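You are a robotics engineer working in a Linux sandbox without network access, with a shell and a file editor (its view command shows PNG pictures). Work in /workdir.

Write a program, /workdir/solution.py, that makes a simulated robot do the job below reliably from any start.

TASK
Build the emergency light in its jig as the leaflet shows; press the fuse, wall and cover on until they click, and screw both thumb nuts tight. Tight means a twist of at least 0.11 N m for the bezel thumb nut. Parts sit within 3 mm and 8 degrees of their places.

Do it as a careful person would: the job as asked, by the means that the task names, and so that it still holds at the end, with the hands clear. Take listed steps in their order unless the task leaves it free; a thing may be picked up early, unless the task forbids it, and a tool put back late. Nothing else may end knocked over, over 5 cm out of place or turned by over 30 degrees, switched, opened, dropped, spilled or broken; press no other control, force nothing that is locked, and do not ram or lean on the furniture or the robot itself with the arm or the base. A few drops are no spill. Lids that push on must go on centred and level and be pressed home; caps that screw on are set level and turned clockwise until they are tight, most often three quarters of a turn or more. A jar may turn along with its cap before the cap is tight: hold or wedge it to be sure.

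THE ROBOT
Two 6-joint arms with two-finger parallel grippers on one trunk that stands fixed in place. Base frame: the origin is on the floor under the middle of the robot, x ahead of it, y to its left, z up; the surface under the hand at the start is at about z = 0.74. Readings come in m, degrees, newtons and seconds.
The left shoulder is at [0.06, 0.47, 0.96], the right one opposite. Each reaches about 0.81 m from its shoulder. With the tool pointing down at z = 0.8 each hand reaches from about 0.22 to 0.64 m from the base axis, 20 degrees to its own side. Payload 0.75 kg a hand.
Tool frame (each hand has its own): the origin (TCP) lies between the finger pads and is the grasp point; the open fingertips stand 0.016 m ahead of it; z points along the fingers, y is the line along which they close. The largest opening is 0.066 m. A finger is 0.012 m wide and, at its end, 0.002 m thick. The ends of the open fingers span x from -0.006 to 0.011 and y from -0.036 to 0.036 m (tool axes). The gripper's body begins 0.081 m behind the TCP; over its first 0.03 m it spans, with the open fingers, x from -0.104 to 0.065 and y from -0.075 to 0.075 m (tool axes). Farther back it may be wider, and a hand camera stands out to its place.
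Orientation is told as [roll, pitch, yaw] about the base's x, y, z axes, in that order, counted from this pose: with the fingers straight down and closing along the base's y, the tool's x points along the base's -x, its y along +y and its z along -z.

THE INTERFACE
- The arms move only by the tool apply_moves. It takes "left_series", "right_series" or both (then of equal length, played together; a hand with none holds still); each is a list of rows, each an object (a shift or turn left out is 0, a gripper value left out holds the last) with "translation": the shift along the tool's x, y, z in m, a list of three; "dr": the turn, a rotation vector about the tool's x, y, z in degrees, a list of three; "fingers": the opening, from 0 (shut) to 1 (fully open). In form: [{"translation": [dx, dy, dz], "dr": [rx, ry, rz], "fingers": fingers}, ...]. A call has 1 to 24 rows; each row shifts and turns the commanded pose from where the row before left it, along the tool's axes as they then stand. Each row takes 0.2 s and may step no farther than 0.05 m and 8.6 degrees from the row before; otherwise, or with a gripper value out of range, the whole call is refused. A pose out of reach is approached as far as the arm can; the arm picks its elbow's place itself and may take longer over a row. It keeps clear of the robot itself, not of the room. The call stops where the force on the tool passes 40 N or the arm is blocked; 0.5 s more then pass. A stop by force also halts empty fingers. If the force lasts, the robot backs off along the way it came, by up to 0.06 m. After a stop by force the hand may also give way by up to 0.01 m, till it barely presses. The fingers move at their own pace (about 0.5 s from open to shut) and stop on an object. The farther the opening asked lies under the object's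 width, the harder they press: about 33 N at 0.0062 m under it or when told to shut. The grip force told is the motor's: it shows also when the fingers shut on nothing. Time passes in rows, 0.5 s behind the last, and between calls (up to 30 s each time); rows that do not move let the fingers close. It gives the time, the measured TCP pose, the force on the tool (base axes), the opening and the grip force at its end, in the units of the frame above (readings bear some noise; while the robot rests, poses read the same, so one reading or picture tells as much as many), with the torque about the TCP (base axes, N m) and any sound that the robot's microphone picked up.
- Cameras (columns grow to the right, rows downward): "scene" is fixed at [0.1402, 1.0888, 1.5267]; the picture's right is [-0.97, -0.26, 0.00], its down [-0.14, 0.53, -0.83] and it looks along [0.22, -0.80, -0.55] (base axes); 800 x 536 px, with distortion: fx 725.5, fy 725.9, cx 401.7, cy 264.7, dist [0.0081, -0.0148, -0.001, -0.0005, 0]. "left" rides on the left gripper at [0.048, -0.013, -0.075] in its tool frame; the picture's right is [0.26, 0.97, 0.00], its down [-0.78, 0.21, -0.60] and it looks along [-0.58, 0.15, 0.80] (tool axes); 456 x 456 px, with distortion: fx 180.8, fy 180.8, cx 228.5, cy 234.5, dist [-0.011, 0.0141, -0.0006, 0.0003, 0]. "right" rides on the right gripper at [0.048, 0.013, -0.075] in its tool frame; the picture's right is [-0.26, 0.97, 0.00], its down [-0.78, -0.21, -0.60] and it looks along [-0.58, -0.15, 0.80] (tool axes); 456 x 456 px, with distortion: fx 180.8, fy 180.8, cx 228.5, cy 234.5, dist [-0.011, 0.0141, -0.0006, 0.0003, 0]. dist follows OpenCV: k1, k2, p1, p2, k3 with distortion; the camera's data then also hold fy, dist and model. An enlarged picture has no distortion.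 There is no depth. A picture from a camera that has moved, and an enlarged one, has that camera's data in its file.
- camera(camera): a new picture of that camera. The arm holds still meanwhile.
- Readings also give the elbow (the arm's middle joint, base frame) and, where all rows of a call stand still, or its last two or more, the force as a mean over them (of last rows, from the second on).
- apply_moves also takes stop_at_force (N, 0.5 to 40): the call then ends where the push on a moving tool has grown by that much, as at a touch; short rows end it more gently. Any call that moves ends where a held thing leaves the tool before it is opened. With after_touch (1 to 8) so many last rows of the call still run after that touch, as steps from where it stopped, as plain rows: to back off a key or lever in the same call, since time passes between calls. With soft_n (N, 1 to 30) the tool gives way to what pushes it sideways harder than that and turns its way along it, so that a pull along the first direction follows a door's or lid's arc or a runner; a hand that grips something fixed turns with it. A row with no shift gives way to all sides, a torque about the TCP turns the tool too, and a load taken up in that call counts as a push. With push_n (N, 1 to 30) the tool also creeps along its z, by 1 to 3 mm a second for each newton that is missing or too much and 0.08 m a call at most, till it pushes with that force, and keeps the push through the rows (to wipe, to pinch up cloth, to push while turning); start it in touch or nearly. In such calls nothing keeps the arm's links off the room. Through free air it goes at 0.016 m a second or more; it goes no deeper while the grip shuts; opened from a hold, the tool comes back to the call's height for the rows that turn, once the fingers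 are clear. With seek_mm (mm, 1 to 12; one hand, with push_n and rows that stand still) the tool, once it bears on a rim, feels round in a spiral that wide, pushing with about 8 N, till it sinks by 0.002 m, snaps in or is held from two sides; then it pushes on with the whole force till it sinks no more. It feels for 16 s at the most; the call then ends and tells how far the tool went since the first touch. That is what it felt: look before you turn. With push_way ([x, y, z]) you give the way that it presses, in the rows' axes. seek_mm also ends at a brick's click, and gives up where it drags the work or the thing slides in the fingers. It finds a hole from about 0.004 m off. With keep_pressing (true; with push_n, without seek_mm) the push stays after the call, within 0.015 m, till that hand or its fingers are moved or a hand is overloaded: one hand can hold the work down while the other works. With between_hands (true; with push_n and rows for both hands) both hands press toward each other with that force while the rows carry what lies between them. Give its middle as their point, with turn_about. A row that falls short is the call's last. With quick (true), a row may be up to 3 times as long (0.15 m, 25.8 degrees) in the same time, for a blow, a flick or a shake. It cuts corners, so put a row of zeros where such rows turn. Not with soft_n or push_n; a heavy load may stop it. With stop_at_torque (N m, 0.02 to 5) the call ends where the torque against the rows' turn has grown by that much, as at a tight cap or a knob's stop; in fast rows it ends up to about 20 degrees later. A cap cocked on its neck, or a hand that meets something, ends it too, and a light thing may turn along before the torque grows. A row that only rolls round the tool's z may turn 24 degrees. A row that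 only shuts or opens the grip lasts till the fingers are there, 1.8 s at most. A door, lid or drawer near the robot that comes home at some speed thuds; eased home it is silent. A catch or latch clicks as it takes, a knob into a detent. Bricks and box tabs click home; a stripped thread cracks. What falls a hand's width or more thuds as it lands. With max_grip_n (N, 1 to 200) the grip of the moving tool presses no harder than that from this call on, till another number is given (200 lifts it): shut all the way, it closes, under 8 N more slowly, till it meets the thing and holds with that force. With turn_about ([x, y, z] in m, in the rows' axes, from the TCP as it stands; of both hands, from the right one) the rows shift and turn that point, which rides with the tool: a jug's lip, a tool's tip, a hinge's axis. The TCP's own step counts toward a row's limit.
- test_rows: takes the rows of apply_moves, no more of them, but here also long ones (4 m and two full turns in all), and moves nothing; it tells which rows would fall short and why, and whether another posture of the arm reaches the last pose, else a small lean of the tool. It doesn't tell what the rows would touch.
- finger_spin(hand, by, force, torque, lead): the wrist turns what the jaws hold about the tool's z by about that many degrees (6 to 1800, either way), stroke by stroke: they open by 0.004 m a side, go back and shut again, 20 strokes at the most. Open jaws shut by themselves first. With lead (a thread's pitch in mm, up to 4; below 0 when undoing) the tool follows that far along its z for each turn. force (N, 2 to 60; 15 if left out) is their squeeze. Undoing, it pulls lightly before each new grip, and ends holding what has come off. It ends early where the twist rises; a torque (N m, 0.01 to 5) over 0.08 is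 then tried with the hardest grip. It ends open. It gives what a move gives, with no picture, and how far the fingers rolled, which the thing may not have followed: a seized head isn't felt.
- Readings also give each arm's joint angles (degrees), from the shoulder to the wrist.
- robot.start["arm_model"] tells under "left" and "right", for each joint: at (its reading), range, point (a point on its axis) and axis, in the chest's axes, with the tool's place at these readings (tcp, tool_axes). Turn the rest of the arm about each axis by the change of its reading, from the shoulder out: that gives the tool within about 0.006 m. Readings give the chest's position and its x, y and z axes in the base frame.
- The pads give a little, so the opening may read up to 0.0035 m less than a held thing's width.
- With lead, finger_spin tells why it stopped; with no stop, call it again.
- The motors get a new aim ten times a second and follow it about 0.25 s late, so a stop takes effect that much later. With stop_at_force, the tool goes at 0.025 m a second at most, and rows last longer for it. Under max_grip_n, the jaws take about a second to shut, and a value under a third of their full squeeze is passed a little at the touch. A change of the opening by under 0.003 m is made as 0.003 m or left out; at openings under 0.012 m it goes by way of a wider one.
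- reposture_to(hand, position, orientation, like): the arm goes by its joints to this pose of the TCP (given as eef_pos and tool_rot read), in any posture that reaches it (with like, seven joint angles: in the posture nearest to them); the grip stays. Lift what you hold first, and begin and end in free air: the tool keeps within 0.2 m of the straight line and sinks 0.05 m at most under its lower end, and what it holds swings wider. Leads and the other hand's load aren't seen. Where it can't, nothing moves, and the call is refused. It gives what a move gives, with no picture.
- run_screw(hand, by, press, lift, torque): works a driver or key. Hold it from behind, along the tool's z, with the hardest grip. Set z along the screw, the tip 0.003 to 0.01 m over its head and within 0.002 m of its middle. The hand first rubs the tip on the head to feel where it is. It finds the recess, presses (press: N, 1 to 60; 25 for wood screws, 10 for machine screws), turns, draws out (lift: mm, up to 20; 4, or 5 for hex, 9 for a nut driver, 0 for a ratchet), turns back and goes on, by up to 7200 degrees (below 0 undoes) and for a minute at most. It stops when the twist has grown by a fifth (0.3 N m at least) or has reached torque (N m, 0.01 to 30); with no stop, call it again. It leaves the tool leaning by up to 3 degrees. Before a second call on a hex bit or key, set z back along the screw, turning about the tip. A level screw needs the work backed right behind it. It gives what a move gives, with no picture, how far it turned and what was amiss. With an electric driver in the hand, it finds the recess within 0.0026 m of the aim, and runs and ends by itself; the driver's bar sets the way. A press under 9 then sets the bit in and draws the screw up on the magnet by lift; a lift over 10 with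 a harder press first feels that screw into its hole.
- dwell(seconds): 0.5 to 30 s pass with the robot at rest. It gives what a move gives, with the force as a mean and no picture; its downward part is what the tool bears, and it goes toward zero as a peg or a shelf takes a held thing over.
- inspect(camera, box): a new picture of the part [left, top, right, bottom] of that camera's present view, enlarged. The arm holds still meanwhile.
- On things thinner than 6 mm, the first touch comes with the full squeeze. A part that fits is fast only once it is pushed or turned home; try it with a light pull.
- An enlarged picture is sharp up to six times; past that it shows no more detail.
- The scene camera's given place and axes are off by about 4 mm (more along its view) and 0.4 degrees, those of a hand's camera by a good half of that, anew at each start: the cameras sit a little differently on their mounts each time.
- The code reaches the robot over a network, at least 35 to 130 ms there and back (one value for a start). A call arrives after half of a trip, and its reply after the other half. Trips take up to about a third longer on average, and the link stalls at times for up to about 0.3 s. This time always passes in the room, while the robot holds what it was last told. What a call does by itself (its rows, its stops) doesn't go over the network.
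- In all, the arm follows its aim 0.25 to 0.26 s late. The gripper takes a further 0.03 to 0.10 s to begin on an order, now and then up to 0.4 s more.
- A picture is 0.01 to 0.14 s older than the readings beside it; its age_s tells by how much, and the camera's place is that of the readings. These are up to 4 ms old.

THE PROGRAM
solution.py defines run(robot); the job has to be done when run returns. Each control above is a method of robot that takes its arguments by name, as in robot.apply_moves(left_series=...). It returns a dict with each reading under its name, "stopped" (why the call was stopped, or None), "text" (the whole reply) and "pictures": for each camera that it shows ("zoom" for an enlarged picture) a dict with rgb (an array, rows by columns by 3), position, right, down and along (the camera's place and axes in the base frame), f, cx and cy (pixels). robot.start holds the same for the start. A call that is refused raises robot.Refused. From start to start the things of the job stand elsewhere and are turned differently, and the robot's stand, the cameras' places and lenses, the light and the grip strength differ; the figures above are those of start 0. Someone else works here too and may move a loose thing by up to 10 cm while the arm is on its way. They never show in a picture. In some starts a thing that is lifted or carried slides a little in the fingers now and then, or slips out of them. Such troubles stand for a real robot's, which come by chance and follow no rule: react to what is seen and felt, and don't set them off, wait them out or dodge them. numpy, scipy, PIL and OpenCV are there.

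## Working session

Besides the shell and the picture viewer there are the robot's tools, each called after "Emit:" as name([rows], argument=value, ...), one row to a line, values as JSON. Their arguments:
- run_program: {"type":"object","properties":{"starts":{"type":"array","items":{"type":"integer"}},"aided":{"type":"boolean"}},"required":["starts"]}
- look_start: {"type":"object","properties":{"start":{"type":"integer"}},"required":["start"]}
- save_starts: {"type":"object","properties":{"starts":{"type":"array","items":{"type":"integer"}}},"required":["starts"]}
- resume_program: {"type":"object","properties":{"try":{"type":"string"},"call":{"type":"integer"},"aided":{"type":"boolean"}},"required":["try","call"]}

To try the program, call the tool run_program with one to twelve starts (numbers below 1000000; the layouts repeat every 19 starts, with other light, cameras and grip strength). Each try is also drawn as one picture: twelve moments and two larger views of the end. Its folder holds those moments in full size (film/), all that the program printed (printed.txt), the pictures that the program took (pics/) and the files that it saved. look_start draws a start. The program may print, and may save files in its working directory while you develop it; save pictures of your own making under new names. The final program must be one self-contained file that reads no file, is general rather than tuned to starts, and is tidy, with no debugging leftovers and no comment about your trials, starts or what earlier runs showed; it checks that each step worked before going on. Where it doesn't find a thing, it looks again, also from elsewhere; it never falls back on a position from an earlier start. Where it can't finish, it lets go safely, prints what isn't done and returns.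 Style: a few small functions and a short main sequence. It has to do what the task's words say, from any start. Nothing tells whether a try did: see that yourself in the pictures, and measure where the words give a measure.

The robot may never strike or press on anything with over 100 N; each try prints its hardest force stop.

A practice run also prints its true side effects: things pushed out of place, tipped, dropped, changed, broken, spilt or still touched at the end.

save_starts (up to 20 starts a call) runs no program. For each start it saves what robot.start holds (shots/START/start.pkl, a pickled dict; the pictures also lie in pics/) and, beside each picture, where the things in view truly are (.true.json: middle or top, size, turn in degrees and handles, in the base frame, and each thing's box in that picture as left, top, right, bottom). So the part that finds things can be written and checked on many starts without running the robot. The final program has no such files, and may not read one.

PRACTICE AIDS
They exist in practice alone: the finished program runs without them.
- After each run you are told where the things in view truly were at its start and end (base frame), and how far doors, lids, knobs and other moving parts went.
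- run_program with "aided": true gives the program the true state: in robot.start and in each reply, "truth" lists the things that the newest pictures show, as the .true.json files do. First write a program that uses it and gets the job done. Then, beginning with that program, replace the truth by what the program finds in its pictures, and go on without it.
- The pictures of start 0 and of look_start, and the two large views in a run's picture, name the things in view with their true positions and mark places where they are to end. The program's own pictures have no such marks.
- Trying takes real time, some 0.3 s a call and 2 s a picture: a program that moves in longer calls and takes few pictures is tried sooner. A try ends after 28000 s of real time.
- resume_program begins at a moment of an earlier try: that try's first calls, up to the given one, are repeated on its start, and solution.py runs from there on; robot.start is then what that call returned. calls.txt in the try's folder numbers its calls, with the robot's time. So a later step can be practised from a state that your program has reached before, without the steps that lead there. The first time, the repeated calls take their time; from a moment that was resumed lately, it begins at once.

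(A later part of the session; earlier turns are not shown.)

Emit:
run_program(starts=[19,21,23,24,27,28,29,31,32,34,35,37], aided=true)

```text
start 19: the program ran to its end; ended at 4657 s after 2464 calls; force stops 0; side effects: none; picture: runs/034_start19/film.png
truly, at the start (base frame, m): light chassis middle [0.346, 0.35, 0.759], turned -90.0 degrees; heat sink middle [0.335, 0.009, 0.75], turned -120.0 degrees; lamp lens middle [0.412, 0.204, 0.75], turned -90.0 degrees; reflector cup middle [0.49, 0.236, 0.756], turned -90.0 degrees; led module middle [0.639, 0.294, 0.748], turned 173.0 degrees; reflector cup middle [0.575, -0.04, 0.752], turned 43.0 degrees; led module middle [0.549, 0.195, 0.752], turned 0.0 degrees; lens bezel middle [0.538, -0.22, 0.75], turned -84.0 degrees; red battery contact middle [0.376, -0.154, 0.763], turned -84.0 degrees; black battery contact middle [0.308, -0.161, 0.763], turned -84.0 degrees; changeover relay middle [0.321, -0.217, 0.762], turned -84.0 degrees; charger board middle [0.384, -0.21, 0.757], turned -84.0 degrees; capacitor middle [0.327, -0.274, 0.757], turned -84.0 degrees; switch panel middle [0.46, -0.165, 0.761], turned -84.0 degrees; housing wall middle [0.454, 0.35, 0.772], turned -90.0 degrees; lamp cover middle [0.562, 0.35, 0.785], turned -90.0 degrees
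truly, at the end (base frame, m): light chassis middle [0.474, 0.02, 0.767], turned -90.0 degrees; heat sink middle [0.487, 0.001, 0.841], turned -91.0 degrees; lamp lens middle [0.491, 0.0, 0.874], turned -91.0 degrees; reflector cup middle [0.49, 0.02, 0.86], turned -135.0 degrees; led module middle [0.488, -0.02, 0.854], turned 134.0 degrees; reflector cup middle [0.489, -0.02, 0.858], turned 57.0 degrees; led module middle [0.489, 0.02, 0.856], turned -46.0 degrees; lens bezel middle [0.491, -0.001, 0.879], turned -91.0 degrees; switch panel middle [0.451, -0.025, 0.804], turned -91.0 degrees; housing wall middle [0.481, 0.003, 0.791], turned -91.0 degrees; lamp cover middle [0.488, 0.0, 0.856], turned -91.0 degrees; bezel thumb nut middle [0.453, -0.082, 0.749], turned -168.0 degrees; bezel thumb nut middle [0.626, 0.213, 0.749], turned -21.0 degrees; light jig middle [0.474, 0.02, 0.749], turned -90.0 degrees; electrical parts tray middle [0.427, -0.23, 0.746], turned -84.0 degrees; emergency light leaflet middle [0.743, 0.039, 0.873], turned -93.0 degrees
WATCHDOG
END calls 2464 clock 4657.2 real 4801 cpu 332

start 21: the program ran to its end; ended at 2989 s after 1587 calls; force stops 0; side effects: none; picture: runs/034_start21/film.png
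truly, at the start (base frame, m): light chassis middle [0.296, 0.3, 0.759], turned -90.0 degrees; heat sink middle [0.286, 0.154, 0.754], turned -90.0 degrees; lamp lens middle [0.362, 0.154, 0.75], turned -90.0 degrees; reflector cup middle [0.44, 0.186, 0.756], turned -90.0 degrees; led module middle [0.592, 0.258, 0.748], turned -44.0 degrees; reflector cup middle [0.296, 0.049, 0.752], turned -41.0 degrees; led module middle [0.519, 0.201, 0.752], turned 152.0 degrees; lens bezel middle [0.498, -0.353, 0.75], turned 8.0 degrees; red battery contact middle [0.357, -0.196, 0.763], turned -90.0 degrees; black battery contact middle [0.289, -0.196, 0.763], turned -90.0 degrees; changeover relay middle [0.296, -0.253, 0.762], turned -90.0 degrees; charger board middle [0.36, -0.253, 0.757], turned -90.0 degrees; capacitor middle [0.296, -0.31, 0.757], turned -90.0 degrees; switch panel middle [0.44, -0.216, 0.761], turned -90.0 degrees; socket panel middle [0.437, -0.288, 0.761], turned -90.0 degrees; housing wall middle [0.404, 0.3, 0.772], turned -90.0 degrees
truly, at the end (base frame, m): light chassis middle [0.424, -0.03, 0.767], turned -91.0 degrees; heat sink middle [0.424, -0.031, 0.837], turned -91.0 degrees; lamp lens middle [0.425, -0.03, 0.871], turned -91.0 degrees; reflector cup middle [0.424, -0.05, 0.855], turned -155.0 degrees; led module middle [0.424, -0.051, 0.851], turned -89.0 degrees; reflector cup middle [0.425, -0.01, 0.855], turned -42.0 degrees; led module middle [0.425, -0.01, 0.851], turned 108.0 degrees; lens bezel middle [0.425, -0.03, 0.876], turned 89.0 degrees; switch panel middle [0.393, -0.058, 0.797], turned -91.0 degrees; socket panel middle [0.423, -0.094, 0.797], turned -1.0 degrees; housing wall middle [0.424, -0.03, 0.786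], turned -91.0 degrees; lamp cover middle [0.424, -0.03, 0.853], turned -91.0 degrees; bezel thumb nut middle [0.424, -0.086, 0.892], turned 157.0 degrees; bezel thumb nut middle [0.425, 0.026, 0.892], turned -137.0 degrees; electrical parts tray middle [0.399, -0.28, 0.746], turned -90.0 degrees; housing parts tray middle [0.404, 0.238, 0.746], turned -90.0 degrees
SKIP ['tight right nut']
END calls 1587 clock 2988.5 real 4498 cpu 304

start 23: the program ran to its end; ended at 1128 s after 706 calls; force stops 0; side effects: el cover is still touched; picture: runs/034_start23/film.png
truly, at the start (base frame, m): light chassis middle [0.296, 0.3, 0.759], turned -90.0 degrees; heat sink middle [0.286, 0.154, 0.754], turned -90.0 degrees; lamp lens middle [0.543, 0.023, 0.746], turned 157.0 degrees; reflector cup middle [0.44, 0.186, 0.756], turned -90.0 degrees; led module middle [0.666, 0.273, 0.748], turned 88.0 degrees; reflector cup middle [0.378, 0.119, 0.756], turned 46.0 degrees; led module middle [0.619, 0.271, 0.748], turned -87.0 degrees; lens bezel middle [0.493, -0.271, 0.75], turned -89.0 degrees; red battery contact middle [0.337, -0.192, 0.763], turned -89.0 degrees; black battery contact middle [0.269, -0.194, 0.763], turned -89.0 degrees; changeover relay middle [0.276, -0.251, 0.762], turned -89.0 degrees; charger board middle [0.34, -0.249, 0.757], turned -89.0 degrees; capacitor middle [0.278, -0.308, 0.757], turned -89.0 degrees; switch panel middle [0.419, -0.21, 0.761], turned -89.0 degrees; socket panel middle [0.418, -0.283, 0.761], turned -89.0 degrees; housing wall middle [0.404, 0.3, 0.772], turned -90.0 degrees
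truly, at the end (base frame, m): light chassis middle [0.424, -0.03, 0.767], turned -90.0 degrees; heat sink middle [0.286, 0.154, 0.754], turned -90.0 degrees; lamp lens middle [0.315, -0.049, 0.746], turned 90.0 degrees; reflector cup middle [0.44, 0.186, 0.756], turned -90.0 degrees; led module middle [0.666, 0.273, 0.748], turned 88.0 degrees; reflector cup middle [0.378, 0.119, 0.756], turned 45.0 degrees; led module middle [0.619, 0.271, 0.748], turned -87.0 degrees; lens bezel middle [0.487, -0.273, 0.75], turned -88.0 degrees; red battery contact middle [0.444, -0.007, 0.777], turned -90.0 degrees; black battery contact middle [0.404, -0.007, 0.777], turned 90.0 degrees; changeover relay middle [0.289, -0.279, 0.762], turned -84.0 degrees; switch panel middle [0.393, -0.058, 0.797], turned -90.0 degrees; socket panel middle [0.424, -0.095, 0.797], turned 0.0 degrees; housing wall middle [0.424, -0.03, 0.786], turned -90.0 degrees; lamp cover middle [0.427, -0.032, 0.894], turned 90.0 degrees; bezel thumb nut middle [0.338, -0.314, 0.754], turned -88.0 degrees
SKIP ['relay', 'cover']
END calls 706 clock 1127.9 real 1973 cpu 248

start 24: the program ran to its end; ended at 2679 s after 1484 calls; force stops 0; side effects: none; picture: runs/034_start24/film.png
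truly, at the start (base frame, m): light chassis middle [0.346, 0.35, 0.759], turned -90.0 degrees; heat sink middle [0.346, -0.033, 0.75], turned 31.0 degrees; lamp lens middle [0.362, 0.088, 0.746], turned 57.0 degrees; reflector cup middle [0.49, 0.236, 0.756], turned -90.0 degrees; led module middle [0.573, 0.248, 0.752], turned -80.0 degrees; reflector cup middle [0.6, 0.068, 0.752], turned 130.0 degrees; led module middle [0.598, 0.168, 0.752], turned -32.0 degrees; lens bezel middle [0.551, -0.228, 0.75], turned -89.0 degrees; red battery contact middle [0.395, -0.149, 0.763], turned -89.0 degrees; black battery contact middle [0.327, -0.15, 0.763], turned -89.0 degrees; changeover relay middle [0.334, -0.207, 0.762], turned -89.0 degrees; charger board middle [0.398, -0.206, 0.757], turned -89.0 degrees; capacitor middle [0.335, -0.264, 0.757], turned -89.0 degrees; switch panel middle [0.477, -0.167, 0.761], turned -89.0 degrees; socket panel middle [0.476, -0.239, 0.761], turned -89.0 degrees; housing wall middle [0.454, 0.35, 0.772], turned -90.0 degrees
truly, at the end (base frame, m): light chassis middle [0.474, 0.02, 0.767], turned -91.0 degrees; heat sink middle [0.474, 0.02, 0.836], turned 90.0 degrees; lamp lens middle [0.474, 0.02, 0.87], turned 89.0 degrees; reflector cup middle [0.474, 0.041, 0.854], turned -135.0 degrees; led module middle [0.475, 0.0, 0.85], turned -112.0 degrees; reflector cup middle [0.474, 0.0, 0.854], turned 100.0 degrees; led module middle [0.474, 0.041, 0.85], turned -80.0 degrees; lens bezel middle [0.474, 0.02, 0.875], turned -91.0 degrees; switch panel middle [0.443, -0.008, 0.797], turned -90.0 degrees; housing wall middle [0.474, 0.02, 0.786], turned -90.0 degrees; lamp cover middle [0.474, 0.02, 0.851], turned -90.0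 degrees; bezel thumb nut middle [0.474, -0.036, 0.891], turned -128.0 degrees; bezel thumb nut middle [0.474, 0.076, 0.891], turned 116.0 degrees; housing parts tray middle [0.454, 0.288, 0.746], turned -90.0 degrees; electrical parts tray middle [0.437, -0.233, 0.746], turned -89.0 degrees; yellow patch lead middle [0.37, 0.708, 0.742]
SKIP ['tight left nut']
END calls 1484 clock 2678.6 real 4298 cpu 294

start 27: the program ran to its end; ended at 820 s after 517 calls; force stops 0; side effects: none; picture: runs/034_start27/film.png
truly, at the start (base frame, m): light chassis middle [0.396, 0.35, 0.759], turned -90.0 degrees; heat sink middle [0.397, 0.08, 0.75], turned 16.0 degrees; lamp lens middle [0.391, 0.22, 0.75], turned -178.0 degrees; reflector cup middle [0.54, 0.236, 0.756], turned -90.0 degrees; led module middle [0.608, 0.213, 0.752], turned -105.0 degrees; reflector cup middle [0.646, 0.06, 0.752], turned 143.0 degrees; led module middle [0.684, 0.324, 0.748], turned -1.0 degrees; lens bezel middle [0.588, -0.226, 0.75], turned -84.0 degrees; red battery contact middle [0.426, -0.159, 0.763], turned -84.0 degrees; black battery contact middle [0.358, -0.166, 0.763], turned -84.0 degrees; changeover relay middle [0.371, -0.222, 0.762], turned -84.0 degrees; charger board middle [0.434, -0.216, 0.757], turned -84.0 degrees; capacitor middle [0.376, -0.279, 0.757], turned -84.0 degrees; switch panel middle [0.51, -0.171, 0.761], turned -84.0 degrees; socket panel middle [0.514, -0.243, 0.761], turned -84.0 degrees; housing wall middle [0.504, 0.35, 0.772], turned -90.0 degrees
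truly, at the end (base frame, m): light chassis middle [0.524, 0.02, 0.767], turned -90.0 degrees; heat sink middle [0.397, 0.08, 0.75], turned 16.0 degrees; lamp lens middle [0.391, 0.22, 0.75], turned -178.0 degrees; reflector cup middle [0.54, 0.236, 0.756], turned -90.0 degrees; led module middle [0.608, 0.213, 0.752], turned -105.0 degrees; reflector cup middle [0.389, -0.068, 0.752], turned 99.0 degrees; led module middle [0.684, 0.324, 0.748], turned -1.0 degrees; lens bezel middle [0.58, -0.229, 0.75], turned -84.0 degrees; red battery contact middle [0.544, 0.043, 0.777], turned -91.0 degrees; black battery contact middle [0.504, 0.043, 0.777], turned 90.0 degrees; changeover relay middle [0.539, 0.009, 0.776], turned -90.0 degrees; charger board middle [0.503, 0.008, 0.771], turned -90.0 degrees; capacitor middle [0.538, -0.028, 0.771], turned -119.0 degrees; switch panel middle [0.493, -0.008, 0.797], turned -89.0 degrees; socket panel middle [0.524, -0.045, 0.797], turned 0.0 degrees; housing wall middle [0.524, 0.02, 0.786], turned -90.0 degrees
SKIP ['cover']
END calls 517 clock 819.5 real 1519 cpu 197

start 28: the program ran to its end; ended at 1021 s after 626 calls; force stops 0; side effects: el cover is still touched; picture: runs/034_start28/film.png
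truly, at the start (base frame, m): light chassis middle [0.346, 0.3, 0.759], turned -90.0 degrees; heat sink middle [0.597, 0.019, 0.75], turned -26.0 degrees; lamp lens middle [0.412, 0.154, 0.75], turned -90.0 degrees; reflector cup middle [0.49, 0.186, 0.756], turned -90.0 degrees; led module middle [0.631, 0.119, 0.748], turned 164.0 degrees; reflector cup middle [0.352, 0.031, 0.752], turned -174.0 degrees; led module middle [0.643, 0.267, 0.748], turned 162.0 degrees; lens bezel middle [0.563, -0.353, 0.75], turned -70.0 degrees; red battery contact middle [0.4, -0.211, 0.763], turned -86.0 degrees; black battery contact middle [0.332, -0.216, 0.763], turned -86.0 degrees; changeover relay middle [0.343, -0.272, 0.762], turned -86.0 degrees; charger board middle [0.406, -0.268, 0.757], turned -86.0 degrees; capacitor middle [0.346, -0.329, 0.757], turned -86.0 degrees; switch panel middle [0.484, -0.226, 0.761], turned -86.0 degrees; socket panel middle [0.485, -0.298, 0.761], turned -86.0 degrees; housing wall middle [0.454, 0.3, 0.772], turned -90.0 degrees
truly, at the end (base frame, m): light chassis middle [0.474, -0.03, 0.767], turned -90.0 degrees; heat sink middle [0.333, -0.08, 0.75], turned -88.0 degrees; lamp lens middle [0.412, 0.154, 0.75], turned -90.0 degrees; reflector cup middle [0.49, 0.186, 0.756], turned -90.0 degrees; led module middle [0.631, 0.119, 0.748], turned 164.0 degrees; reflector cup middle [0.352, 0.031, 0.752], turned -174.0 degrees; led module middle [0.643, 0.267, 0.748], turned 162.0 degrees; lens bezel middle [0.561, -0.353, 0.75], turned -70.0 degrees; red battery contact middle [0.494, -0.007, 0.777], turned -90.0 degrees; black battery contact middle [0.454, -0.007, 0.777], turned 90.0 degrees; changeover relay middle [0.488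, -0.041, 0.776], turned -90.0 degrees; charger board middle [0.453, -0.042, 0.771], turned -90.0 degrees; switch panel middle [0.443, -0.058, 0.797], turned -90.0 degrees; socket panel middle [0.474, -0.094, 0.797], turned 0.0 degrees; housing wall middle [0.474, -0.03, 0.786], turned -90.0 degrees; lamp cover middle [0.472, -0.033, 0.886], turned 91.0 degrees
SKIP ['cover']
END calls 626 clock 1021.4 real 1936 cpu 227

start 29: the program ran to its end; ended at 1739 s after 1034 calls; force stops 0; side effects: none; picture: runs/034_start29/film.png
truly, at the start (base frame, m): light chassis middle [0.296, 0.35, 0.759], turned -90.0 degrees; heat sink middle [0.303, 0.207, 0.754], turned -18.0 degrees; lamp lens middle [0.29, 0.094, 0.746], turned -108.0 degrees; reflector cup middle [0.44, 0.236, 0.756], turned -90.0 degrees; led module middle [0.584, 0.301, 0.748], turned -7.0 degrees; reflector cup middle [0.519, 0.025, 0.752], turned 177.0 degrees; led module middle [0.516, 0.172, 0.752], turned -90.0 degrees; lens bezel middle [0.509, -0.273, 0.75], turned 113.0 degrees; red battery contact middle [0.36, -0.144, 0.763], turned -91.0 degrees; black battery contact middle [0.292, -0.143, 0.763], turned -91.0 degrees; changeover relay middle [0.298, -0.2, 0.762], turned -91.0 degrees; charger board middle [0.362, -0.201, 0.757], turned -91.0 degrees; capacitor middle [0.297, -0.257, 0.757], turned -91.0 degrees; switch panel middle [0.442, -0.165, 0.761], turned -91.0 degrees; socket panel middle [0.438, -0.237, 0.761], turned -91.0 degrees; housing wall middle [0.404, 0.35, 0.772], turned -90.0 degrees
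truly, at the end (base frame, m): light chassis middle [0.424, 0.02, 0.767], turned -90.0 degrees; heat sink middle [0.424, 0.02, 0.836], turned -91.0 degrees; lamp lens middle [0.424, 0.021, 0.87], turned -90.0 degrees; reflector cup middle [0.424, 0.001, 0.854], turned -136.0 degrees; led module middle [0.424, 0.041, 0.85], turned -52.0 degrees; reflector cup middle [0.424, 0.041, 0.854], turned -155.0 degrees; led module middle [0.424, 0.0, 0.85], turned -106.0 degrees; lens bezel middle [0.424, 0.021, 0.875], turned 90.0 degrees; switch panel middle [0.393, -0.008, 0.797], turned -90.0 degrees; housing wall middle [0.424, 0.02, 0.786], turned -90.0 degrees; lamp cover middle [0.424, 0.02, 0.851], turned -91.0 degrees; bezel thumb nut middle [0.423, -0.036, 0.891], turned -121.0 degrees; bezel thumb nut middle [0.425, 0.076, 0.891], turned -45.0 degrees; housing parts tray middle [0.404, 0.288, 0.746], turned -90.0 degrees; electrical parts tray middle [0.398, -0.233, 0.746], turned -90.0 degrees; yellow patch lead middle [0.32, 0.708, 0.742]
SKIP []
END calls 1034 clock 1738.9 real 2919 cpu 281

start 31: the program ran to its end; ended at 993 s after 609 calls; force stops 0; side effects: el cover is still touched; picture: runs/034_start31/film.png
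truly, at the start (base frame, m): light chassis middle [0.296, 0.3, 0.759], turned -90.0 degrees; heat sink middle [0.334, 0.141, 0.754], turned 150.0 degrees; lamp lens middle [0.28, -0.036, 0.746], turned -102.0 degrees; reflector cup middle [0.44, 0.186, 0.756], turned -90.0 degrees; led module middle [0.542, 0.2, 0.752], turned -63.0 degrees; reflector cup middle [0.44, 0.122, 0.756], turned -90.0 degrees; led module middle [0.645, 0.266, 0.748], turned -178.0 degrees; lens bezel middle [0.513, -0.274, 0.75], turned -87.0 degrees; red battery contact middle [0.354, -0.2, 0.763], turned -87.0 degrees; black battery contact middle [0.286, -0.203, 0.763], turned -87.0 degrees; changeover relay middle [0.296, -0.26, 0.762], turned -87.0 degrees; charger board middle [0.36, -0.257, 0.757], turned -87.0 degrees; capacitor middle [0.299, -0.317, 0.757], turned -87.0 degrees; switch panel middle [0.437, -0.216, 0.761], turned -87.0 degrees; socket panel middle [0.438, -0.288, 0.761], turned -87.0 degrees; housing wall middle [0.404, 0.3, 0.772], turned -90.0 degrees
truly, at the end (base frame, m): light chassis middle [0.424, -0.03, 0.767], turned -90.0 degrees; heat sink middle [0.334, 0.141, 0.754], turned 150.0 degrees; lamp lens middle [0.28, -0.036, 0.746], turned -102.0 degrees; reflector cup middle [0.44, 0.186, 0.756], turned -90.0 degrees; led module middle [0.542, 0.2, 0.752], turned -63.0 degrees; reflector cup middle [0.44, 0.122, 0.756], turned -90.0 degrees; led module middle [0.645, 0.266, 0.748], turned -178.0 degrees; lens bezel middle [0.51, -0.275, 0.75], turned -87.0 degrees; red battery contact middle [0.444, -0.007, 0.777], turned -90.0 degrees; black battery contact middle [0.404, -0.007, 0.777], turned 90.0 degrees; changeover relay middle [0.437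, -0.041, 0.776], turned -90.0 degrees; charger board middle [0.403, -0.042, 0.771], turned -90.0 degrees; capacitor middle [0.438, -0.078, 0.771], turned -74.0 degrees; switch panel middle [0.393, -0.058, 0.797], turned -90.0 degrees; socket panel middle [0.423, -0.094, 0.797], turned 0.0 degrees; housing wall middle [0.424, -0.03, 0.786], turned -90.0 degrees
SKIP ['cover']
END calls 609 clock 992.8 real 1936 cpu 227

start 32: the program ran to its end; ended at 1894 s after 1086 calls; force stops 0; side effects: none; picture: runs/034_start32/film.png
truly, at the start (base frame, m): light chassis middle [0.346, 0.25, 0.759], turned -90.0 degrees; heat sink middle [0.336, 0.104, 0.754], turned -90.0 degrees; lamp lens middle [0.412, 0.104, 0.75], turned -90.0 degrees; reflector cup middle [0.49, 0.136, 0.756], turned -90.0 degrees; led module middle [0.637, 0.193, 0.748], turned -87.0 degrees; reflector cup middle [0.333, -0.048, 0.752], turned -91.0 degrees; led module middle [0.578, 0.152, 0.752], turned -107.0 degrees; lens bezel middle [0.545, -0.341, 0.75], turned -96.0 degrees; red battery contact middle [0.401, -0.243, 0.763], turned -96.0 degrees; black battery contact middle [0.333, -0.235, 0.763], turned -96.0 degrees; changeover relay middle [0.333, -0.292, 0.762], turned -96.0 degrees; charger board middle [0.397, -0.3, 0.757], turned -96.0 degrees; capacitor middle [0.327, -0.349, 0.757], turned -96.0 degrees; switch panel middle [0.48, -0.272, 0.761], turned -96.0 degrees; socket panel middle [0.469, -0.343, 0.761], turned -96.0 degrees; housing wall middle [0.454, 0.25, 0.772], turned -90.0 degrees
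truly, at the end (base frame, m): light chassis middle [0.474, -0.08, 0.767], turned -90.0 degrees; heat sink middle [0.474, -0.08, 0.836], turned -90.0 degrees; lamp lens middle [0.473, -0.08, 0.87], turned -90.0 degrees; reflector cup middle [0.474, -0.1, 0.854], turned -154.0 degrees; led module middle [0.474, -0.059, 0.85], turned -136.0 degrees; reflector cup middle [0.474, -0.059, 0.854], turned -90.0 degrees; led module middle [0.474, -0.1, 0.85], turned -22.0 degrees; lens bezel middle [0.473, -0.079, 0.875], turned -90.0 degrees; red battery contact middle [0.494, -0.057, 0.777], turned -91.0 degrees; black battery contact middle [0.454, -0.057, 0.777], turned 90.0 degrees; changeover relay middle [0.487, -0.091, 0.776], turned -91.0 degrees; charger board middle [0.453, -0.092, 0.771], turned -90.0 degrees; switch panel middle [0.443, -0.107, 0.797], turned -90.0 degrees; housing wall middle [0.474, -0.08, 0.786], turned -90.0 degrees; lamp cover middle [0.474, -0.08, 0.851], turned -90.0 degrees; bezel thumb nut middle [0.474, -0.136, 0.891], turned -122.0 degrees
SKIP []
END calls 1086 clock 1894.1 real 3061 cpu 275

start 34: the program ran to its end; ended at 3141 s after 1794 calls; force stops 0; side effects: el nut0 is still touched; picture: runs/034_start34/film.png
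truly, at the start (base frame, m): light chassis middle [0.396, 0.2, 0.759], turned -90.0 degrees; heat sink middle [0.448, 0.054, 0.754], turned 46.0 degrees; lamp lens middle [0.399, -0.059, 0.746], turned 177.0 degrees; reflector cup middle [0.54, 0.086, 0.756], turned -90.0 degrees; led module middle [0.622, 0.072, 0.752], turned 25.0 degrees; reflector cup middle [0.63, -0.149, 0.752], turned -74.0 degrees; led module middle [0.6, 0.01, 0.752], turned -122.0 degrees; lens bezel middle [0.605, -0.371, 0.75], turned -85.0 degrees; red battery contact middle [0.444, -0.302, 0.763], turned -85.0 degrees; black battery contact middle [0.377, -0.308, 0.763], turned -85.0 degrees; changeover relay middle [0.388, -0.364, 0.762], turned -85.0 degrees; charger board middle [0.452, -0.359, 0.757], turned -85.0 degrees; capacitor middle [0.393, -0.421, 0.757], turned -85.0 degrees; switch panel middle [0.528, -0.315, 0.761], turned -85.0 degrees; socket panel middle [0.531, -0.387, 0.761], turned -85.0 degrees; housing wall middle [0.504, 0.2, 0.772], turned -90.0 degrees
truly, at the end (base frame, m): light chassis middle [0.524, -0.13, 0.767], turned -90.0 degrees; heat sink middle [0.524, -0.13, 0.836], turned 89.0 degrees; lamp lens middle [0.523, -0.129, 0.87], turned -91.0 degrees; reflector cup middle [0.523, -0.15, 0.854], turned -65.0 degrees; led module middle [0.524, -0.109, 0.85], turned 3.0 degrees; reflector cup middle [0.523, -0.11, 0.854], turned -71.0 degrees; led module middle [0.523, -0.15, 0.85], turned -128.0 degrees; lens bezel middle [0.523, -0.129, 0.875], turned -91.0 degrees; switch panel middle [0.493, -0.157, 0.797], turned -91.0 degrees; socket panel middle [0.523, -0.194, 0.797], turned -1.0 degrees; housing wall middle [0.524, -0.13, 0.786],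 turned -91.0 degrees; lamp cover middle [0.524, -0.13, 0.851], turned -91.0 degrees; bezel thumb nut middle [0.523, -0.186, 0.892], turned -50.0 degrees; bezel thumb nut middle [0.525, -0.074, 0.891], turned 170.0 degrees; light jig middle [0.524, -0.13, 0.749], turned -90.0 degrees; electrical parts tray middle [0.488, -0.382, 0.746], turned -86.0 degrees
WATCHDOG
END calls 1794 clock 3140.7 real 4801 cpu 333

start 35: the program ran to its end; ended at 1520 s after 928 calls; force stops 0; side effects: none; picture: runs/034_start35/film.png
truly, at the start (base frame, m): light chassis middle [0.296, 0.2, 0.759], turned -90.0 degrees; heat sink middle [0.286, 0.054, 0.754], turned -90.0 degrees; lamp lens middle [0.548, -0.085, 0.746], turned -53.0 degrees; reflector cup middle [0.44, 0.086, 0.756], turned -90.0 degrees; led module middle [0.518, 0.009, 0.752], turned 17.0 degrees; reflector cup middle [0.303, -0.066, 0.752], turned -18.0 degrees; led module middle [0.59, 0.182, 0.748], turned -19.0 degrees; lens bezel middle [0.652, -0.443, 0.746], turned -88.0 degrees; red battery contact middle [0.347, -0.302, 0.763], turned -91.0 degrees; black battery contact middle [0.279, -0.301, 0.763], turned -91.0 degrees; changeover relay middle [0.285, -0.358, 0.762], turned -91.0 degrees; charger board middle [0.349, -0.359, 0.757], turned -91.0 degrees; capacitor middle [0.285, -0.415, 0.757], turned -91.0 degrees; switch panel middle [0.429, -0.322, 0.761], turned -91.0 degrees; socket panel middle [0.426, -0.394, 0.761], turned -91.0 degrees; housing wall middle [0.404, 0.2, 0.772], turned -90.0 degrees
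truly, at the end (base frame, m): light chassis middle [0.424, -0.13, 0.767], turned -90.0 degrees; heat sink middle [0.424, -0.13, 0.836], turned -91.0 degrees; lamp lens middle [0.425, -0.131, 0.87], turned -91.0 degrees; reflector cup middle [0.424, -0.151, 0.854], turned -75.0 degrees; led module middle [0.425, -0.11, 0.85], turned -45.0 degrees; reflector cup middle [0.425, -0.11, 0.854], turned -35.0 degrees; led module middle [0.424, -0.151, 0.85], turned -69.0 degrees; lens bezel middle [0.425, -0.131, 0.875], turned -91.0 degrees; switch panel middle [0.393, -0.158, 0.797], turned -90.0 degrees; socket panel middle [0.423, -0.195, 0.797], turned 0.0 degrees; housing wall middle [0.424, -0.13, 0.786], turned -90.0 degrees; lamp cover middle [0.424, -0.13, 0.851], turned -91.0 degrees; bezel thumb nut middle [0.424, -0.186, 0.891], turned -107.0 degrees; bezel thumb nut middle [0.434, -0.116, 0.885], turned 163.0 degrees; electrical parts tray middle [0.39, -0.384, 0.746], turned -91.0 degrees; yellow patch lead middle [0.32, 0.558, 0.742]
SKIP ['left nut']
END calls 928 clock 1520.1 real 2613 cpu 274

start 37: the program ran to its end; ended at 1621 s after 927 calls; force stops 0; side effects: none; picture: runs/034_start37/film.png
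truly, at the start (base frame, m): light chassis middle [0.346, 0.35, 0.759], turned -90.0 degrees; heat sink middle [0.357, 0.072, 0.75], turned 114.0 degrees; lamp lens middle [0.391, 0.184, 0.75], turned 21.0 degrees; reflector cup middle [0.49, 0.236, 0.756], turned -90.0 degrees; led module middle [0.594, 0.224, 0.752], turned -40.0 degrees; reflector cup middle [0.583, 0.025, 0.752], turned -148.0 degrees; led module middle [0.539, 0.247, 0.752], turned -115.0 degrees; lens bezel middle [0.544, -0.194, 0.75], turned 92.0 degrees; red battery contact middle [0.395, -0.15, 0.763], turned -93.0 degrees; black battery contact middle [0.327, -0.146, 0.763], turned -93.0 degrees; changeover relay middle [0.331, -0.203, 0.762], turned -93.0 degrees; charger board middle [0.395, -0.207, 0.757], turned -93.0 degrees; capacitor middle [0.328, -0.26, 0.757], turned -93.0 degrees; switch panel middle [0.476, -0.174, 0.761], turned -93.0 degrees; socket panel middle [0.47, -0.246, 0.761], turned -93.0 degrees; housing wall middle [0.454, 0.35, 0.772], turned -90.0 degrees
truly, at the end (base frame, m): light chassis middle [0.474, 0.02, 0.767], turned -90.0 degrees; heat sink middle [0.474, 0.02, 0.836], turned 90.0 degrees; lamp lens middle [0.474, 0.021, 0.87], turned -90.0 degrees; reflector cup middle [0.473, 0.041, 0.854], turned -134.0 degrees; led module middle [0.474, 0.041, 0.85], turned -99.0 degrees; reflector cup middle [0.474, 0.001, 0.854], turned -161.0 degrees; led module middle [0.474, 0.0, 0.85], turned -160.0 degrees; lens bezel middle [0.474, 0.021, 0.875], turned 90.0 degrees; switch panel middle [0.443, -0.008, 0.797], turned -90.0 degrees; housing wall middle [0.474, 0.02, 0.786], turned -90.0 degrees; lamp cover middle [0.474, 0.02, 0.851], turned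 -90.0 degrees; bezel thumb nut middle [0.474, -0.036, 0.891], turned -154.0 degrees; bezel thumb nut middle [0.474, 0.076, 0.891], turned 160.0 degrees; housing parts tray middle [0.454, 0.288, 0.746], turned -90.0 degrees; electrical parts tray middle [0.431, -0.238, 0.746], turned -93.0 degrees; yellow patch lead middle [0.37, 0.708, 0.742]
SKIP []
END calls 927 clock 1621.0 real 2691 cpu 259
```

```bash
cd /workdir; for d in runs/034_*; do echo "== $d $(tail -1 $d/printed.txt)"; grep "MISHAP\|SKIP\|DROPPED\|STOCK\|Error\|thud\|crack" $d/log.txt | cut -c1-150 | head -14; done
```

```text
== runs/034_start19 END calls 2464 clock 4657.2 real 4801 cpu 332
[93 120] STOCK missing []
[651 1065] MISHAP the left nut does not sit in its place
[681 1110] MISHAP the left nut does not sit in its place
[711 1149] MISHAP the left nut does not sit in its place
[807 1298] MISHAP the right nut does not sit in its place
[951 1601] MISHAP the left nut does not get tight
[1176 2074] MISHAP the left nut does not get tight
[1328 2375] MISHAP the left nut does not get tight
[1334 2380] MISHAP the left nut is not where it was
[1368 2447] TEXT apply_moves ['heard: thud'] 'thud'
[1452 2644] MISHAP the left nut does not get tight
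[1574 2910] MISHAP the left nut does not get tight
[1728 3211] MISHAP the right nut does not get tight
[1875 3496] MISHAP the right nut does not get tight
== runs/034_start21 END calls 1587 clock 2988.5 real 4498 cpu 304
[92 115] STOCK missing []
[135 218] MISHAP the chassis does not go in
[166 276] MISHAP the chassis does not go in
[581 964] MISHAP the left cup does not sit in its place
[727 1187] MISHAP the right nut does not sit in its place
[984 1724] MISHAP the right nut does not get tight
[1104 1976] MISHAP the right nut does not get tight
[1223 2226] MISHAP the right nut does not get tight
[1342 2476] MISHAP the right nut does not get tight
[1461 2727] MISHAP the right nut does not get tight
[1582 2979] MISHAP the right nut does not get tight
== runs/034_start23 END calls 706 clock 1127.9 real 1973 cpu 248
[91 107] STOCK missing []
[213 327] MISHAP the fingers missed the relay
[226 345] MISHAP the fingers missed the relay
[240 364] MISHAP the fingers missed the relay
[255 384] MISHAP the fingers missed the relay
[268 402] MISHAP the fingers missed the relay
[280 418] MISHAP the fingers missed the relay
[283 422] SKIP relay
[518 815] MISHAP the cover does not go in
[553 875] MISHAP the cover does not go in
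[588 935] MISHAP the cover does not go in
[627 998] MISHAP the cover does not go in
[665 1061] MISHAP the cover does not go in
[704 1125] MISHAP the cover does not go in
== runs/034_start24 END calls 1484 clock 2678.6 real 4298 cpu 294
[93 114] STOCK missing []
[348 541] MISHAP the fingers missed the switch
[360 556] MISHAP the fingers missed the switch
[608 943] MISHAP the lens does not sit in its place
[840 1361] MISHAP the left nut does not get tight
[856 1385] MISHAP the left arm stopped: stopped in row 16 (left hand): the held thing left the tool; the commanded pose is now the measured one
[978 1640] MISHAP the left nut does not get tight
[1099 1890] MISHAP the left nut does not get tight
[1220 2144] MISHAP the left nut does not get tight
[1340 2427] MISHAP the left nut does not get tight
== runs/034_start27 END calls 517 clock 819.5 real 1519 cpu 197
[93 115] STOCK missing ['cover']
[136 218] MISHAP the chassis does not go in
[508 810] MISHAP the cover is not where it was
[517 820] SKIP cover
== runs/034_start28 END calls 626 clock 1021.4 real 1936 cpu 227
[92 110] STOCK missing []
[445 712] MISHAP the cover does not go in
[484 777] MISHAP the cover does not go in
[521 838] MISHAP the cover does not go in
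[556 899] MISHAP the cover does not go in
[590 959] MISHAP the cover does not go in
[624 1019] MISHAP the cover does not go in
[626 1021] SKIP cover
== runs/034_start29 END calls 1034 clock 1738.9 real 2919 cpu 281
[92 112] STOCK missing []
[377 599] MISHAP the fingers missed the switch
[456 728] MISHAP the cover does not go in
[495 794] MISHAP the cover does not go in
[534 859] MISHAP the cover does not go in
== runs/034_start31 END calls 609 clock 992.8 real 1936 cpu 227
[94 115] STOCK missing []
[422 679] MISHAP the cover does not go in
[459 742] MISHAP the cover does not go in
[493 801] MISHAP the cover does not go in
[531 864] MISHAP the cover does not go in
[569 927] MISHAP the cover does not go in
[607 990] MISHAP the cover does not go in
[609 993] SKIP cover
== runs/034_start32 END calls 1086 clock 1894.1 real 3061 cpu 275
[93 117] STOCK missing []
[556 933] MISHAP the right led does not go in
[593 995] MISHAP the right led does not go in
[631 1058] MISHAP the right led does not go in
[646 1077] MISHAP the right led does not sit in its place
== runs/034_start34 END calls 1794 clock 3140.7 real 4801 cpu 333
[92 120] STOCK missing []
[99 160] MISHAP no arm can bring the chassis to its place
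[707 1184] MISHAP the lens does not sit in its place
[966 1624] MISHAP the left nut does not get tight
[1116 1900] MISHAP the left nut does not get tight
[1276 2184] MISHAP the left nut does not get tight
[1424 2455] MISHAP the left nut does not get tight
[1579 2734] MISHAP the left nut does not get tight
[1730 3009] MISHAP the left nut does not get tight
== runs/034_start35 END calls 928 clock 1520.1 real 2613 cpu 274
[93 115] STOCK missing []
[474 775] MISHAP the left led does not sit in its place
[671 1082] MISHAP the left nut does not sit in its place
[716 1153] MISHAP the left nut does not go in
[744 1198] MISHAP the left nut does not sit in its place
[756 1213] MISHAP the fingers missed the left nut
[776 1235] MISHAP the fingers missed the left nut
[789 1249] MISHAP the fingers missed the left nut
[792 1253] SKIP left nut
== runs/034_start37 END calls 927 clock 1621.0 real 2691 cpu 259
[93 118] STOCK missing []
```

```bash
cd /workdir
grep -h "DROPPED\|thud\|crack\|left the tool" runs/034_*/log.txt | cut -c1-150; echo; for d in runs/034_*; do echo "$d: $(grep 'INSERT' $d/log.txt | awk '{n=NF; printf "%s%s:%.1f/%s ", substr($4,1,4), (n==8?substr($5,1,3):""), $(n-2), $n}')"; done; echo; for d in runs/034_*; do echo $d $(grep gripped $d/log.txt | awk '{print $NF}' | sort -n | sed -n '10p') ; done
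```

```text
[1368 2447] TEXT apply_moves ['heard: thud'] 'thud'
[856 1385] TEXT apply_moves ['stopped in row 16 (left hand): the held thing left the tool; the commanded pose is now the measured one'] None
[856 1385] MISHAP the left arm stopped: stopped in row 16 (left hand): the held thing left the tool; the commanded pose is now the measured one

runs/034_start19: chas:-0.1/1 blaccon:-0.1/0 redcon:-1.4/0 boar:0.9/1 rela:0.5/2 fuse:-1.1/0 capa:-0.3/0 wall:1.0/0 sock:-1.0/0 swit:-0.1/0 cove:4.1/0 sink:-0.2/0 leftled:0.8/0 righled:0.2/1 leftcup:-0.0/0 righcup:0.2/0 lens:0.7/0 beze:1.1/0 leftnut:1.9/1 leftnut:3.6/1 leftnut:3.9/0 leftnut:0.4/7 righnut:2.1/4 righnut:0.5/0 
runs/034_start21: chas:0.9/0 blaccon:-1.1/0 redcon:-0.5/0 boar:-0.4/6 rela:0.7/0 fuse:-1.6/0 capa:-0.3/0 wall:1.2/0 sock:-1.1/0 swit:-0.1/3 cove:1.1/0 sink:1.3/0 leftled:-0.8/0 righled:0.7/0 leftcup:4.0/0 leftcup:4.1/0 righcup:-0.5/0 lens:0.7/0 beze:0.3/0 leftnut:1.4/0 righnut:3.2/0 righnut:2.6/0 
runs/034_start23: chas:1.3/2 blaccon:-2.3/0 redcon:-1.4/0 boar:0.6/3 fuse:-1.3/0 capa:-0.8/0 wall:1.3/7 sock:-1.5/0 swit:-0.7/0 
runs/034_start24: chas:0.4/0 blaccon:0.3/0 redcon:-0.1/0 boar:0.9/2 rela:1.0/0 fuse:-0.4/0 capa:-0.2/0 wall:1.0/0 sock:-0.5/0 swit:0.5/0 cove:1.2/0 sink:0.9/2 leftled:-0.5/3 righled:0.6/0 leftcup:0.9/0 righcup:0.5/0 lens:1.9/3 lens:0.1/0 beze:1.7/0 leftnut:2.7/0 righnut:2.4/3 
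runs/034_start27: chas:1.0/0 blaccon:0.5/0 redcon:-0.6/5 boar:0.9/0 rela:0.2/3 fuse:-0.9/0 capa:-0.7/0 wall:1.3/0 sock:-1.4/0 swit:1.3/0 
runs/034_start28: chas:0.3/3 blaccon:-1.4/1 redcon:-0.4/0 boar:0.8/0 rela:0.2/0 fuse:-1.5/0 capa:-0.5/0 wall:1.0/0 sock:-1.4/0 swit:-0.3/0 
runs/034_start29: chas:-0.2/7 blaccon:-0.4/2 redcon:0.1/0 boar:0.2/0 rela:0.7/0 fuse:-1.1/1 capa:-0.3/0 wall:0.9/1 sock:-0.9/0 swit:0.1/0 cove:2.0/0 sink:0.8/0 leftled:-0.7/0 righled:0.7/2 leftcup:0.6/0 righcup:0.9/0 lens:1.2/0 beze:1.5/0 leftnut:0.5/2 righnut:1.2/0 
runs/034_start31: chas:-0.7/5 blaccon:-1.1/0 redcon:-0.6/0 boar:0.3/1 rela:-1.0/0 fuse:-1.5/0 capa:-0.5/0 wall:0.9/0 sock:0.2/0 swit:-0.2/0 
runs/034_start32: chas:1.4/4 blaccon:-0.1/1 redcon:-1.0/0 boar:-0.1/0 rela:-1.3/1 fuse:-1.6/0 capa:-0.8/2 wall:1.2/0 sock:-1.0/0 swit:-0.4/0 cove:2.2/5 sink:0.0/0 leftled:0.7/4 righled:0.3/0 righled:0.2/0 leftcup:0.2/0 righcup:0.8/0 lens:1.5/1 beze:0.9/0 leftnut:0.7/0 righnut:0.5/0 
runs/034_start34: chas:0.4/0 blaccon:-1.1/0 redcon:-1.7/0 boar:-0.1/0 rela:-1.1/1 fuse:-1.5/0 capa:-0.8/0 wall:1.1/0 sock:-1.6/0 swit:-0.3/0 cove:1.0/4 sink:-0.6/0 leftled:0.2/0 righled:-1.8/0 leftcup:0.9/0 righcup:-0.1/0 lens:-0.4/0 lens:-0.2/0 beze:1.0/0 leftnut:1.0/2 righnut:1.5/1 
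runs/034_start35: chas:-0.4/3 blaccon:-0.9/0 redcon:-1.0/0 boar:0.9/0 rela:-0.8/0 fuse:-0.5/0 capa:-0.6/3 wall:1.2/0 sock:-1.1/1 swit:-0.5/0 cove:1.4/0 sink:0.2/0 leftled:0.0/0 leftled:-1.7/0 righled:1.0/3 leftcup:0.2/0 righcup:0.2/0 lens:-0.1/0 beze:0.6/0 leftnut:3.3/0 leftnut:1.2/4 righnut:1.4/0 
runs/034_start37: chas:0.8/0 blaccon:0.6/0 redcon:0.5/0 boar:0.9/0 rela:1.2/0 fuse:-1.2/0 capa:-0.2/0 wall:1.3/1 sock:-0.4/0 swit:0.4/0 cove:1.0/5 sink:0.0/1 leftled:-1.1/0 righled:0.6/0 leftcup:3.5/0 righcup:0.4/0 lens:-0.1/0 beze:1.2/0 leftnut:1.7/7 righnut:1.0/0 

runs/034_start19 33.0
runs/034_start21 32.9
runs/034_start23 27.9
runs/034_start24 33.0
runs/034_start27 33.3
runs/034_start28 31.5
runs/034_start29 28.9
runs/034_start31 33.5
runs/034_start32 32.9
runs/034_start34 32.9
runs/034_start35 31.9
runs/034_start37 32.9
```

```bash
cd /workdir && for s in 23 28 31 29; do n=$(grep -n "PLAN cover" runs/034_start$s/log.txt | head -1 | cut -d: -f1); echo "== $s"; tail -n +$n runs/034_start$s/log.txt | grep -v "settle\|CHECK\|fit#.*held" | sed 's/  */ /g' | cut -c1-170 | head -19; done
```

```text
== 23
[469 724] PLAN cover left cost 3.5 direct 3.5 lean 20 grasp [-18. 0. 9.71] 0 to [424.61 -26.56 809.94] -90 stretch [517, 553] room [[8, 8], [4, 8]]
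[472 737] fit#183 cover m=0.45 n=963 d=[-0.69 0.03 0.04 -0.18 0.04 -0.56]
[474 739] fit#184 cover m=0.43 n=1062 d=[-0.12 0.15 0.14 -0.08 0. -0.03]
[475 741] down 66 [ 1.22 0.71 0.24 -0.17 0.21 -0.02]
[478 743] fit#185 cover m=0.47 n=957 d=[-0.21 0.09 0.52 -0.08 0.06 0. ]
[479 745] gripped cover gap 51.5 width 50.2 slip [ 0.31 -1.61 -0.22 0.14 0.13 0.08] 28.4
[484 755] fit#186 work m=0.00 n=0 d=[0. 0. 0. 0. 0. 0.]
[484 755] held [0.47, 0.48] [ 0.57 -0.82 -0.19 -0.26 -0.05 -0.79]
[486 757] fit#188 work m=0.69 n=120 d=[ 1.88 0.84 -1.21 0.17 -0.07 0.53]
[486 757] held [0.5, 0.5] [-1.98 -0.36 1.28 -0.31 1.41 0.14]
[489 761] fit#190 work m=0.00 n=0 d=[ 0. 0. 0. 0. -0. 0.]
[489 761] held [0.49, 0.49] [ 0.66 -0.08 0.53 -0.3 0.8 -0.14]
[491 767] at [ 3.45 -1.22 5.43 -0.78 -0.68 0.49] [11.9, -13.7, 0.5]
[493 768] fit#192 work m=0.00 n=0 d=[ 0. 0. 0. 0. -0. 0.]
[493 768] held [0.5, 0.48] [-0.73 -0.38 1.03 -0.81 2.18 -0.11]
[495 773] at [ 1.97 -1.94 5.78 -0.97 -0.6 0.27] [9.9, -10.9, -0.9]
[497 775] fit#194 work m=0.00 n=0 d=[ 0. 0. 0. 0. -0. 0.]
[497 775] held [0.5, 0.51] [-1.58 -0.33 0.26 -0.44 1.67 0.1 ]
[499 780] at [ 1.12 -1.99 5.23 -0.48 -0.52 0.09] [11.0, -13.2, 2.0]
== 28
[393 619] PLAN cover left cost 5.4 direct 5.4 lean 20 grasp [-18. 0. 9.71] 0 to [471.52 -31.73 810.34] -91 stretch [567, 588] room [[8, 8], [4, 8]]
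[396 632] fit#160 cover m=0.39 n=993 d=[-3.36 -0.41 -0.15 0.15 -0.02 0.42]
[397 632] fit#161 cover m=0.41 n=927 d=[-3.29 -0.31 -0.23 0.2 0.03 0.3 ]
[399 635] fit#162 cover m=0.42 n=1043 d=[ 0.09 0.41 -0.72 0.04 0. -0.1 ]
[402 639] down 66 [ 2.24 -1.4 4.65 0.08 -0.28 -0.02]
[405 640] fit#163 cover m=0.52 n=929 d=[ 0.44 0.06 0.24 0.06 -0.03 -0.03]
[406 642] gripped cover gap 51.7 width 50.2 slip [ 0.25 -1.37 -1.03 0.41 0.51 0.01] 31.9
[411 652] fit#164 work m=0.00 n=0 d=[-0. 0. 0. 0. 0. 0.]
[411 652] held [0.56, 0.51] [ 2.49 -0.72 -0.58 -0.72 0.2 -0.73]
[413 655] fit#166 work m=0.74 n=80 d=[ 1.27 0.07 0.3 0.05 0.02 -0.56]
[413 655] held [0.56, 0.5] [ 2.43 -0.28 -0.79 -0.78 0.24 -0.37]
[416 659] fit#168 work m=0.00 n=0 d=[-0. 0. 0. -0. 0. -0.]
[416 659] held [0.56, 0.56] [-0.16 -0.06 0.23 -0.01 -0.03 0.03]
[418 665] at [ 2.5 -2.07 4.55 -0.94 -0.48 0.24] [17.0, -16.1, 1.6]
[420 666] fit#170 work m=0.00 n=0 d=[-0. 0. 0. -0. 0. -0.]
[420 666] held [0.57, 0.57] [-0.54 -0.09 -0.36 -0.19 1.32 0.04]
[421 671] at [ 1.96 -1.49 4.51 -0.59 -0.57 -0.22] [18.5, -17.2, -0.4]
[423 672] fit#172 work m=0.00 n=0 d=[-0. 0. 0. -0. 0. -0.]
[423 672] held [0.56, 0.55] [-0.34 -0.07 -0.31 -0.23 0.99 -0.01]
== 31
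[374 588] PLAN cover left cost 3.5 direct 3.5 lean 20 grasp [-18. 0. 9.71] 0 to [426.69 -33.96 809.67] -91 stretch [529, 558] room [[8, 8], [4, 8]]
[377 602] fit#156 cover m=0.47 n=951 d=[-0.08 0.01 0.11 -0.36 -0. -0.24]
[379 604] fit#157 cover m=0.49 n=1084 d=[ 0.08 0.82 0.95 -0.15 -0.09 -0.01]
[382 608] down 66 [ 2.31 -1.87 2.57 -0.36 -0.5 -0.14]
[384 609] fit#158 cover m=0.51 n=962 d=[-0.62 0.01 -0.37 -0.06 -0.07 0.08]
[385 610] gripped cover gap 51.5 width 50.2 slip [-1.27 -0.76 -0.33 0.02 -0.24 -0.18] 33.5
[390 620] fit#159 work m=0.00 n=0 d=[ 0. -0. 0. 0. 0. 0.]
[390 620] held [0.55, 0.53] [ 0.87 -0.53 0.9 -0.64 1.68 0.85]
[392 623] fit#161 work m=0.72 n=91 d=[ 0.4 0.25 -0.11 0.02 0.01 -0.35]
[392 623] held [0.55, 0.56] [-0.12 -0.52 1.21 -0.73 1.26 -0.27]
[395 627] fit#163 work m=0.00 n=0 d=[ 0. -0. 0. 0. -0. -0.]
[395 627] held [0.56, 0.55] [-0.37 -0.1 0.07 -0.14 0.46 0.01]
[397 632] at [ 0.86 -1.01 4.54 -0.38 -0.4 0.08] [8.1, -9.6, -0.2]
[399 634] fit#165 work m=0.00 n=0 d=[ 0. -0. 0. 0. -0. -0.]
[399 634] held [0.57, 0.57] [-0.5 -0.04 -0.08 0.01 0.87 -0.02]
[401 640] at [ 1.62 -1.51 5.07 -0.51 -0.57 -0.06] [5.5, -5.4, -1.6]
[403 641] fit#167 work m=0.00 n=0 d=[ 0. -0. 0. 0. -0. -0.]
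[403 641] held [0.56, 0.57] [-0.27 0.05 -0.24 0.21 0.75 -0.04]
[405 646] at [-0.4 -2.02 5.63 -0.96 -0.73 -0.33] [6.1, -6.4, -2.6]
== 29
[404 635] PLAN cover left cost 2.8 direct 2.8 lean 15 grasp [-18. 0. 9.29] 0 to [421.45 20.27 809.89] -90 stretch [452, 528] room [[8, 8], [4, 8]]
[407 648] fit#168 cover m=0.53 n=962 d=[-0.05 0.85 0.39 0.23 -0.12 -0.16]
[409 650] fit#169 cover m=0.49 n=1130 d=[-0.83 -0.65 0.58 0.11 0.04 0.07]
[412 654] down 66 [ 2.1 0.91 2.59 -0.03 -0.55 0.04]
[416 658] fit#170 cover m=0.52 n=1001 d=[ 0.36 -1.27 0.49 0.09 0.16 0.2 ]
[417 660] gripped cover gap 51.7 width 50.2 slip [-1.84 -1.75 -0.72 0.14 0.36 0.22] 29.1
[421 666] fit#171 work m=0.00 n=0 d=[0. 0. 0. 0. 0. 0.]
[421 666] held [0.53, 0.54] [ 1.04 -0.44 -0.05 -0.1 -0.41 -1.48]
[423 668] fit#173 work m=0.77 n=129 d=[-0.56 0.12 0.06 0.05 0.03 -0.18]
[423 668] held [0.49, 0.52] [ 0.11 0.17 -0.37 0.27 -0.33 -0.05]
[426 672] fit#175 work m=0.00 n=0 d=[ 0. 0. 0. -0. 0. 0.]
[426 672] held [0.54, 0.54] [ 0.14 0.1 0.46 0.32 -0.2 0.14]
[428 678] at [-0.69 -1.32 2.74 -0.29 -0.21 -0.01] [1.5, -2.4, -2.1]
[430 679] fit#177 work m=0.00 n=0 d=[ 0. 0. 0. -0. 0. 0.]
[430 679] held [0.53, 0.52] [-0.05 -0.12 -0.88 -0.36 0.73 -0.09]
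[432 685] at [-0.5 -1.59 3.68 -0.47 -0.02 -0.01] [-2.9, 4.3, -3.6]
[434 686] fit#179 work m=0.00 n=0 d=[ 0. 0. 0. -0. 0. 0.]
[434 686] held [0.53, 0.53] [-0.22 -0.16 -1.14 -0.48 1.21 -0.1 ]
[436 692] at [ 0.13 -0.87 5.96 -0.6 -0.39 -0.15] [5.8, -7.6, -1.6]
```

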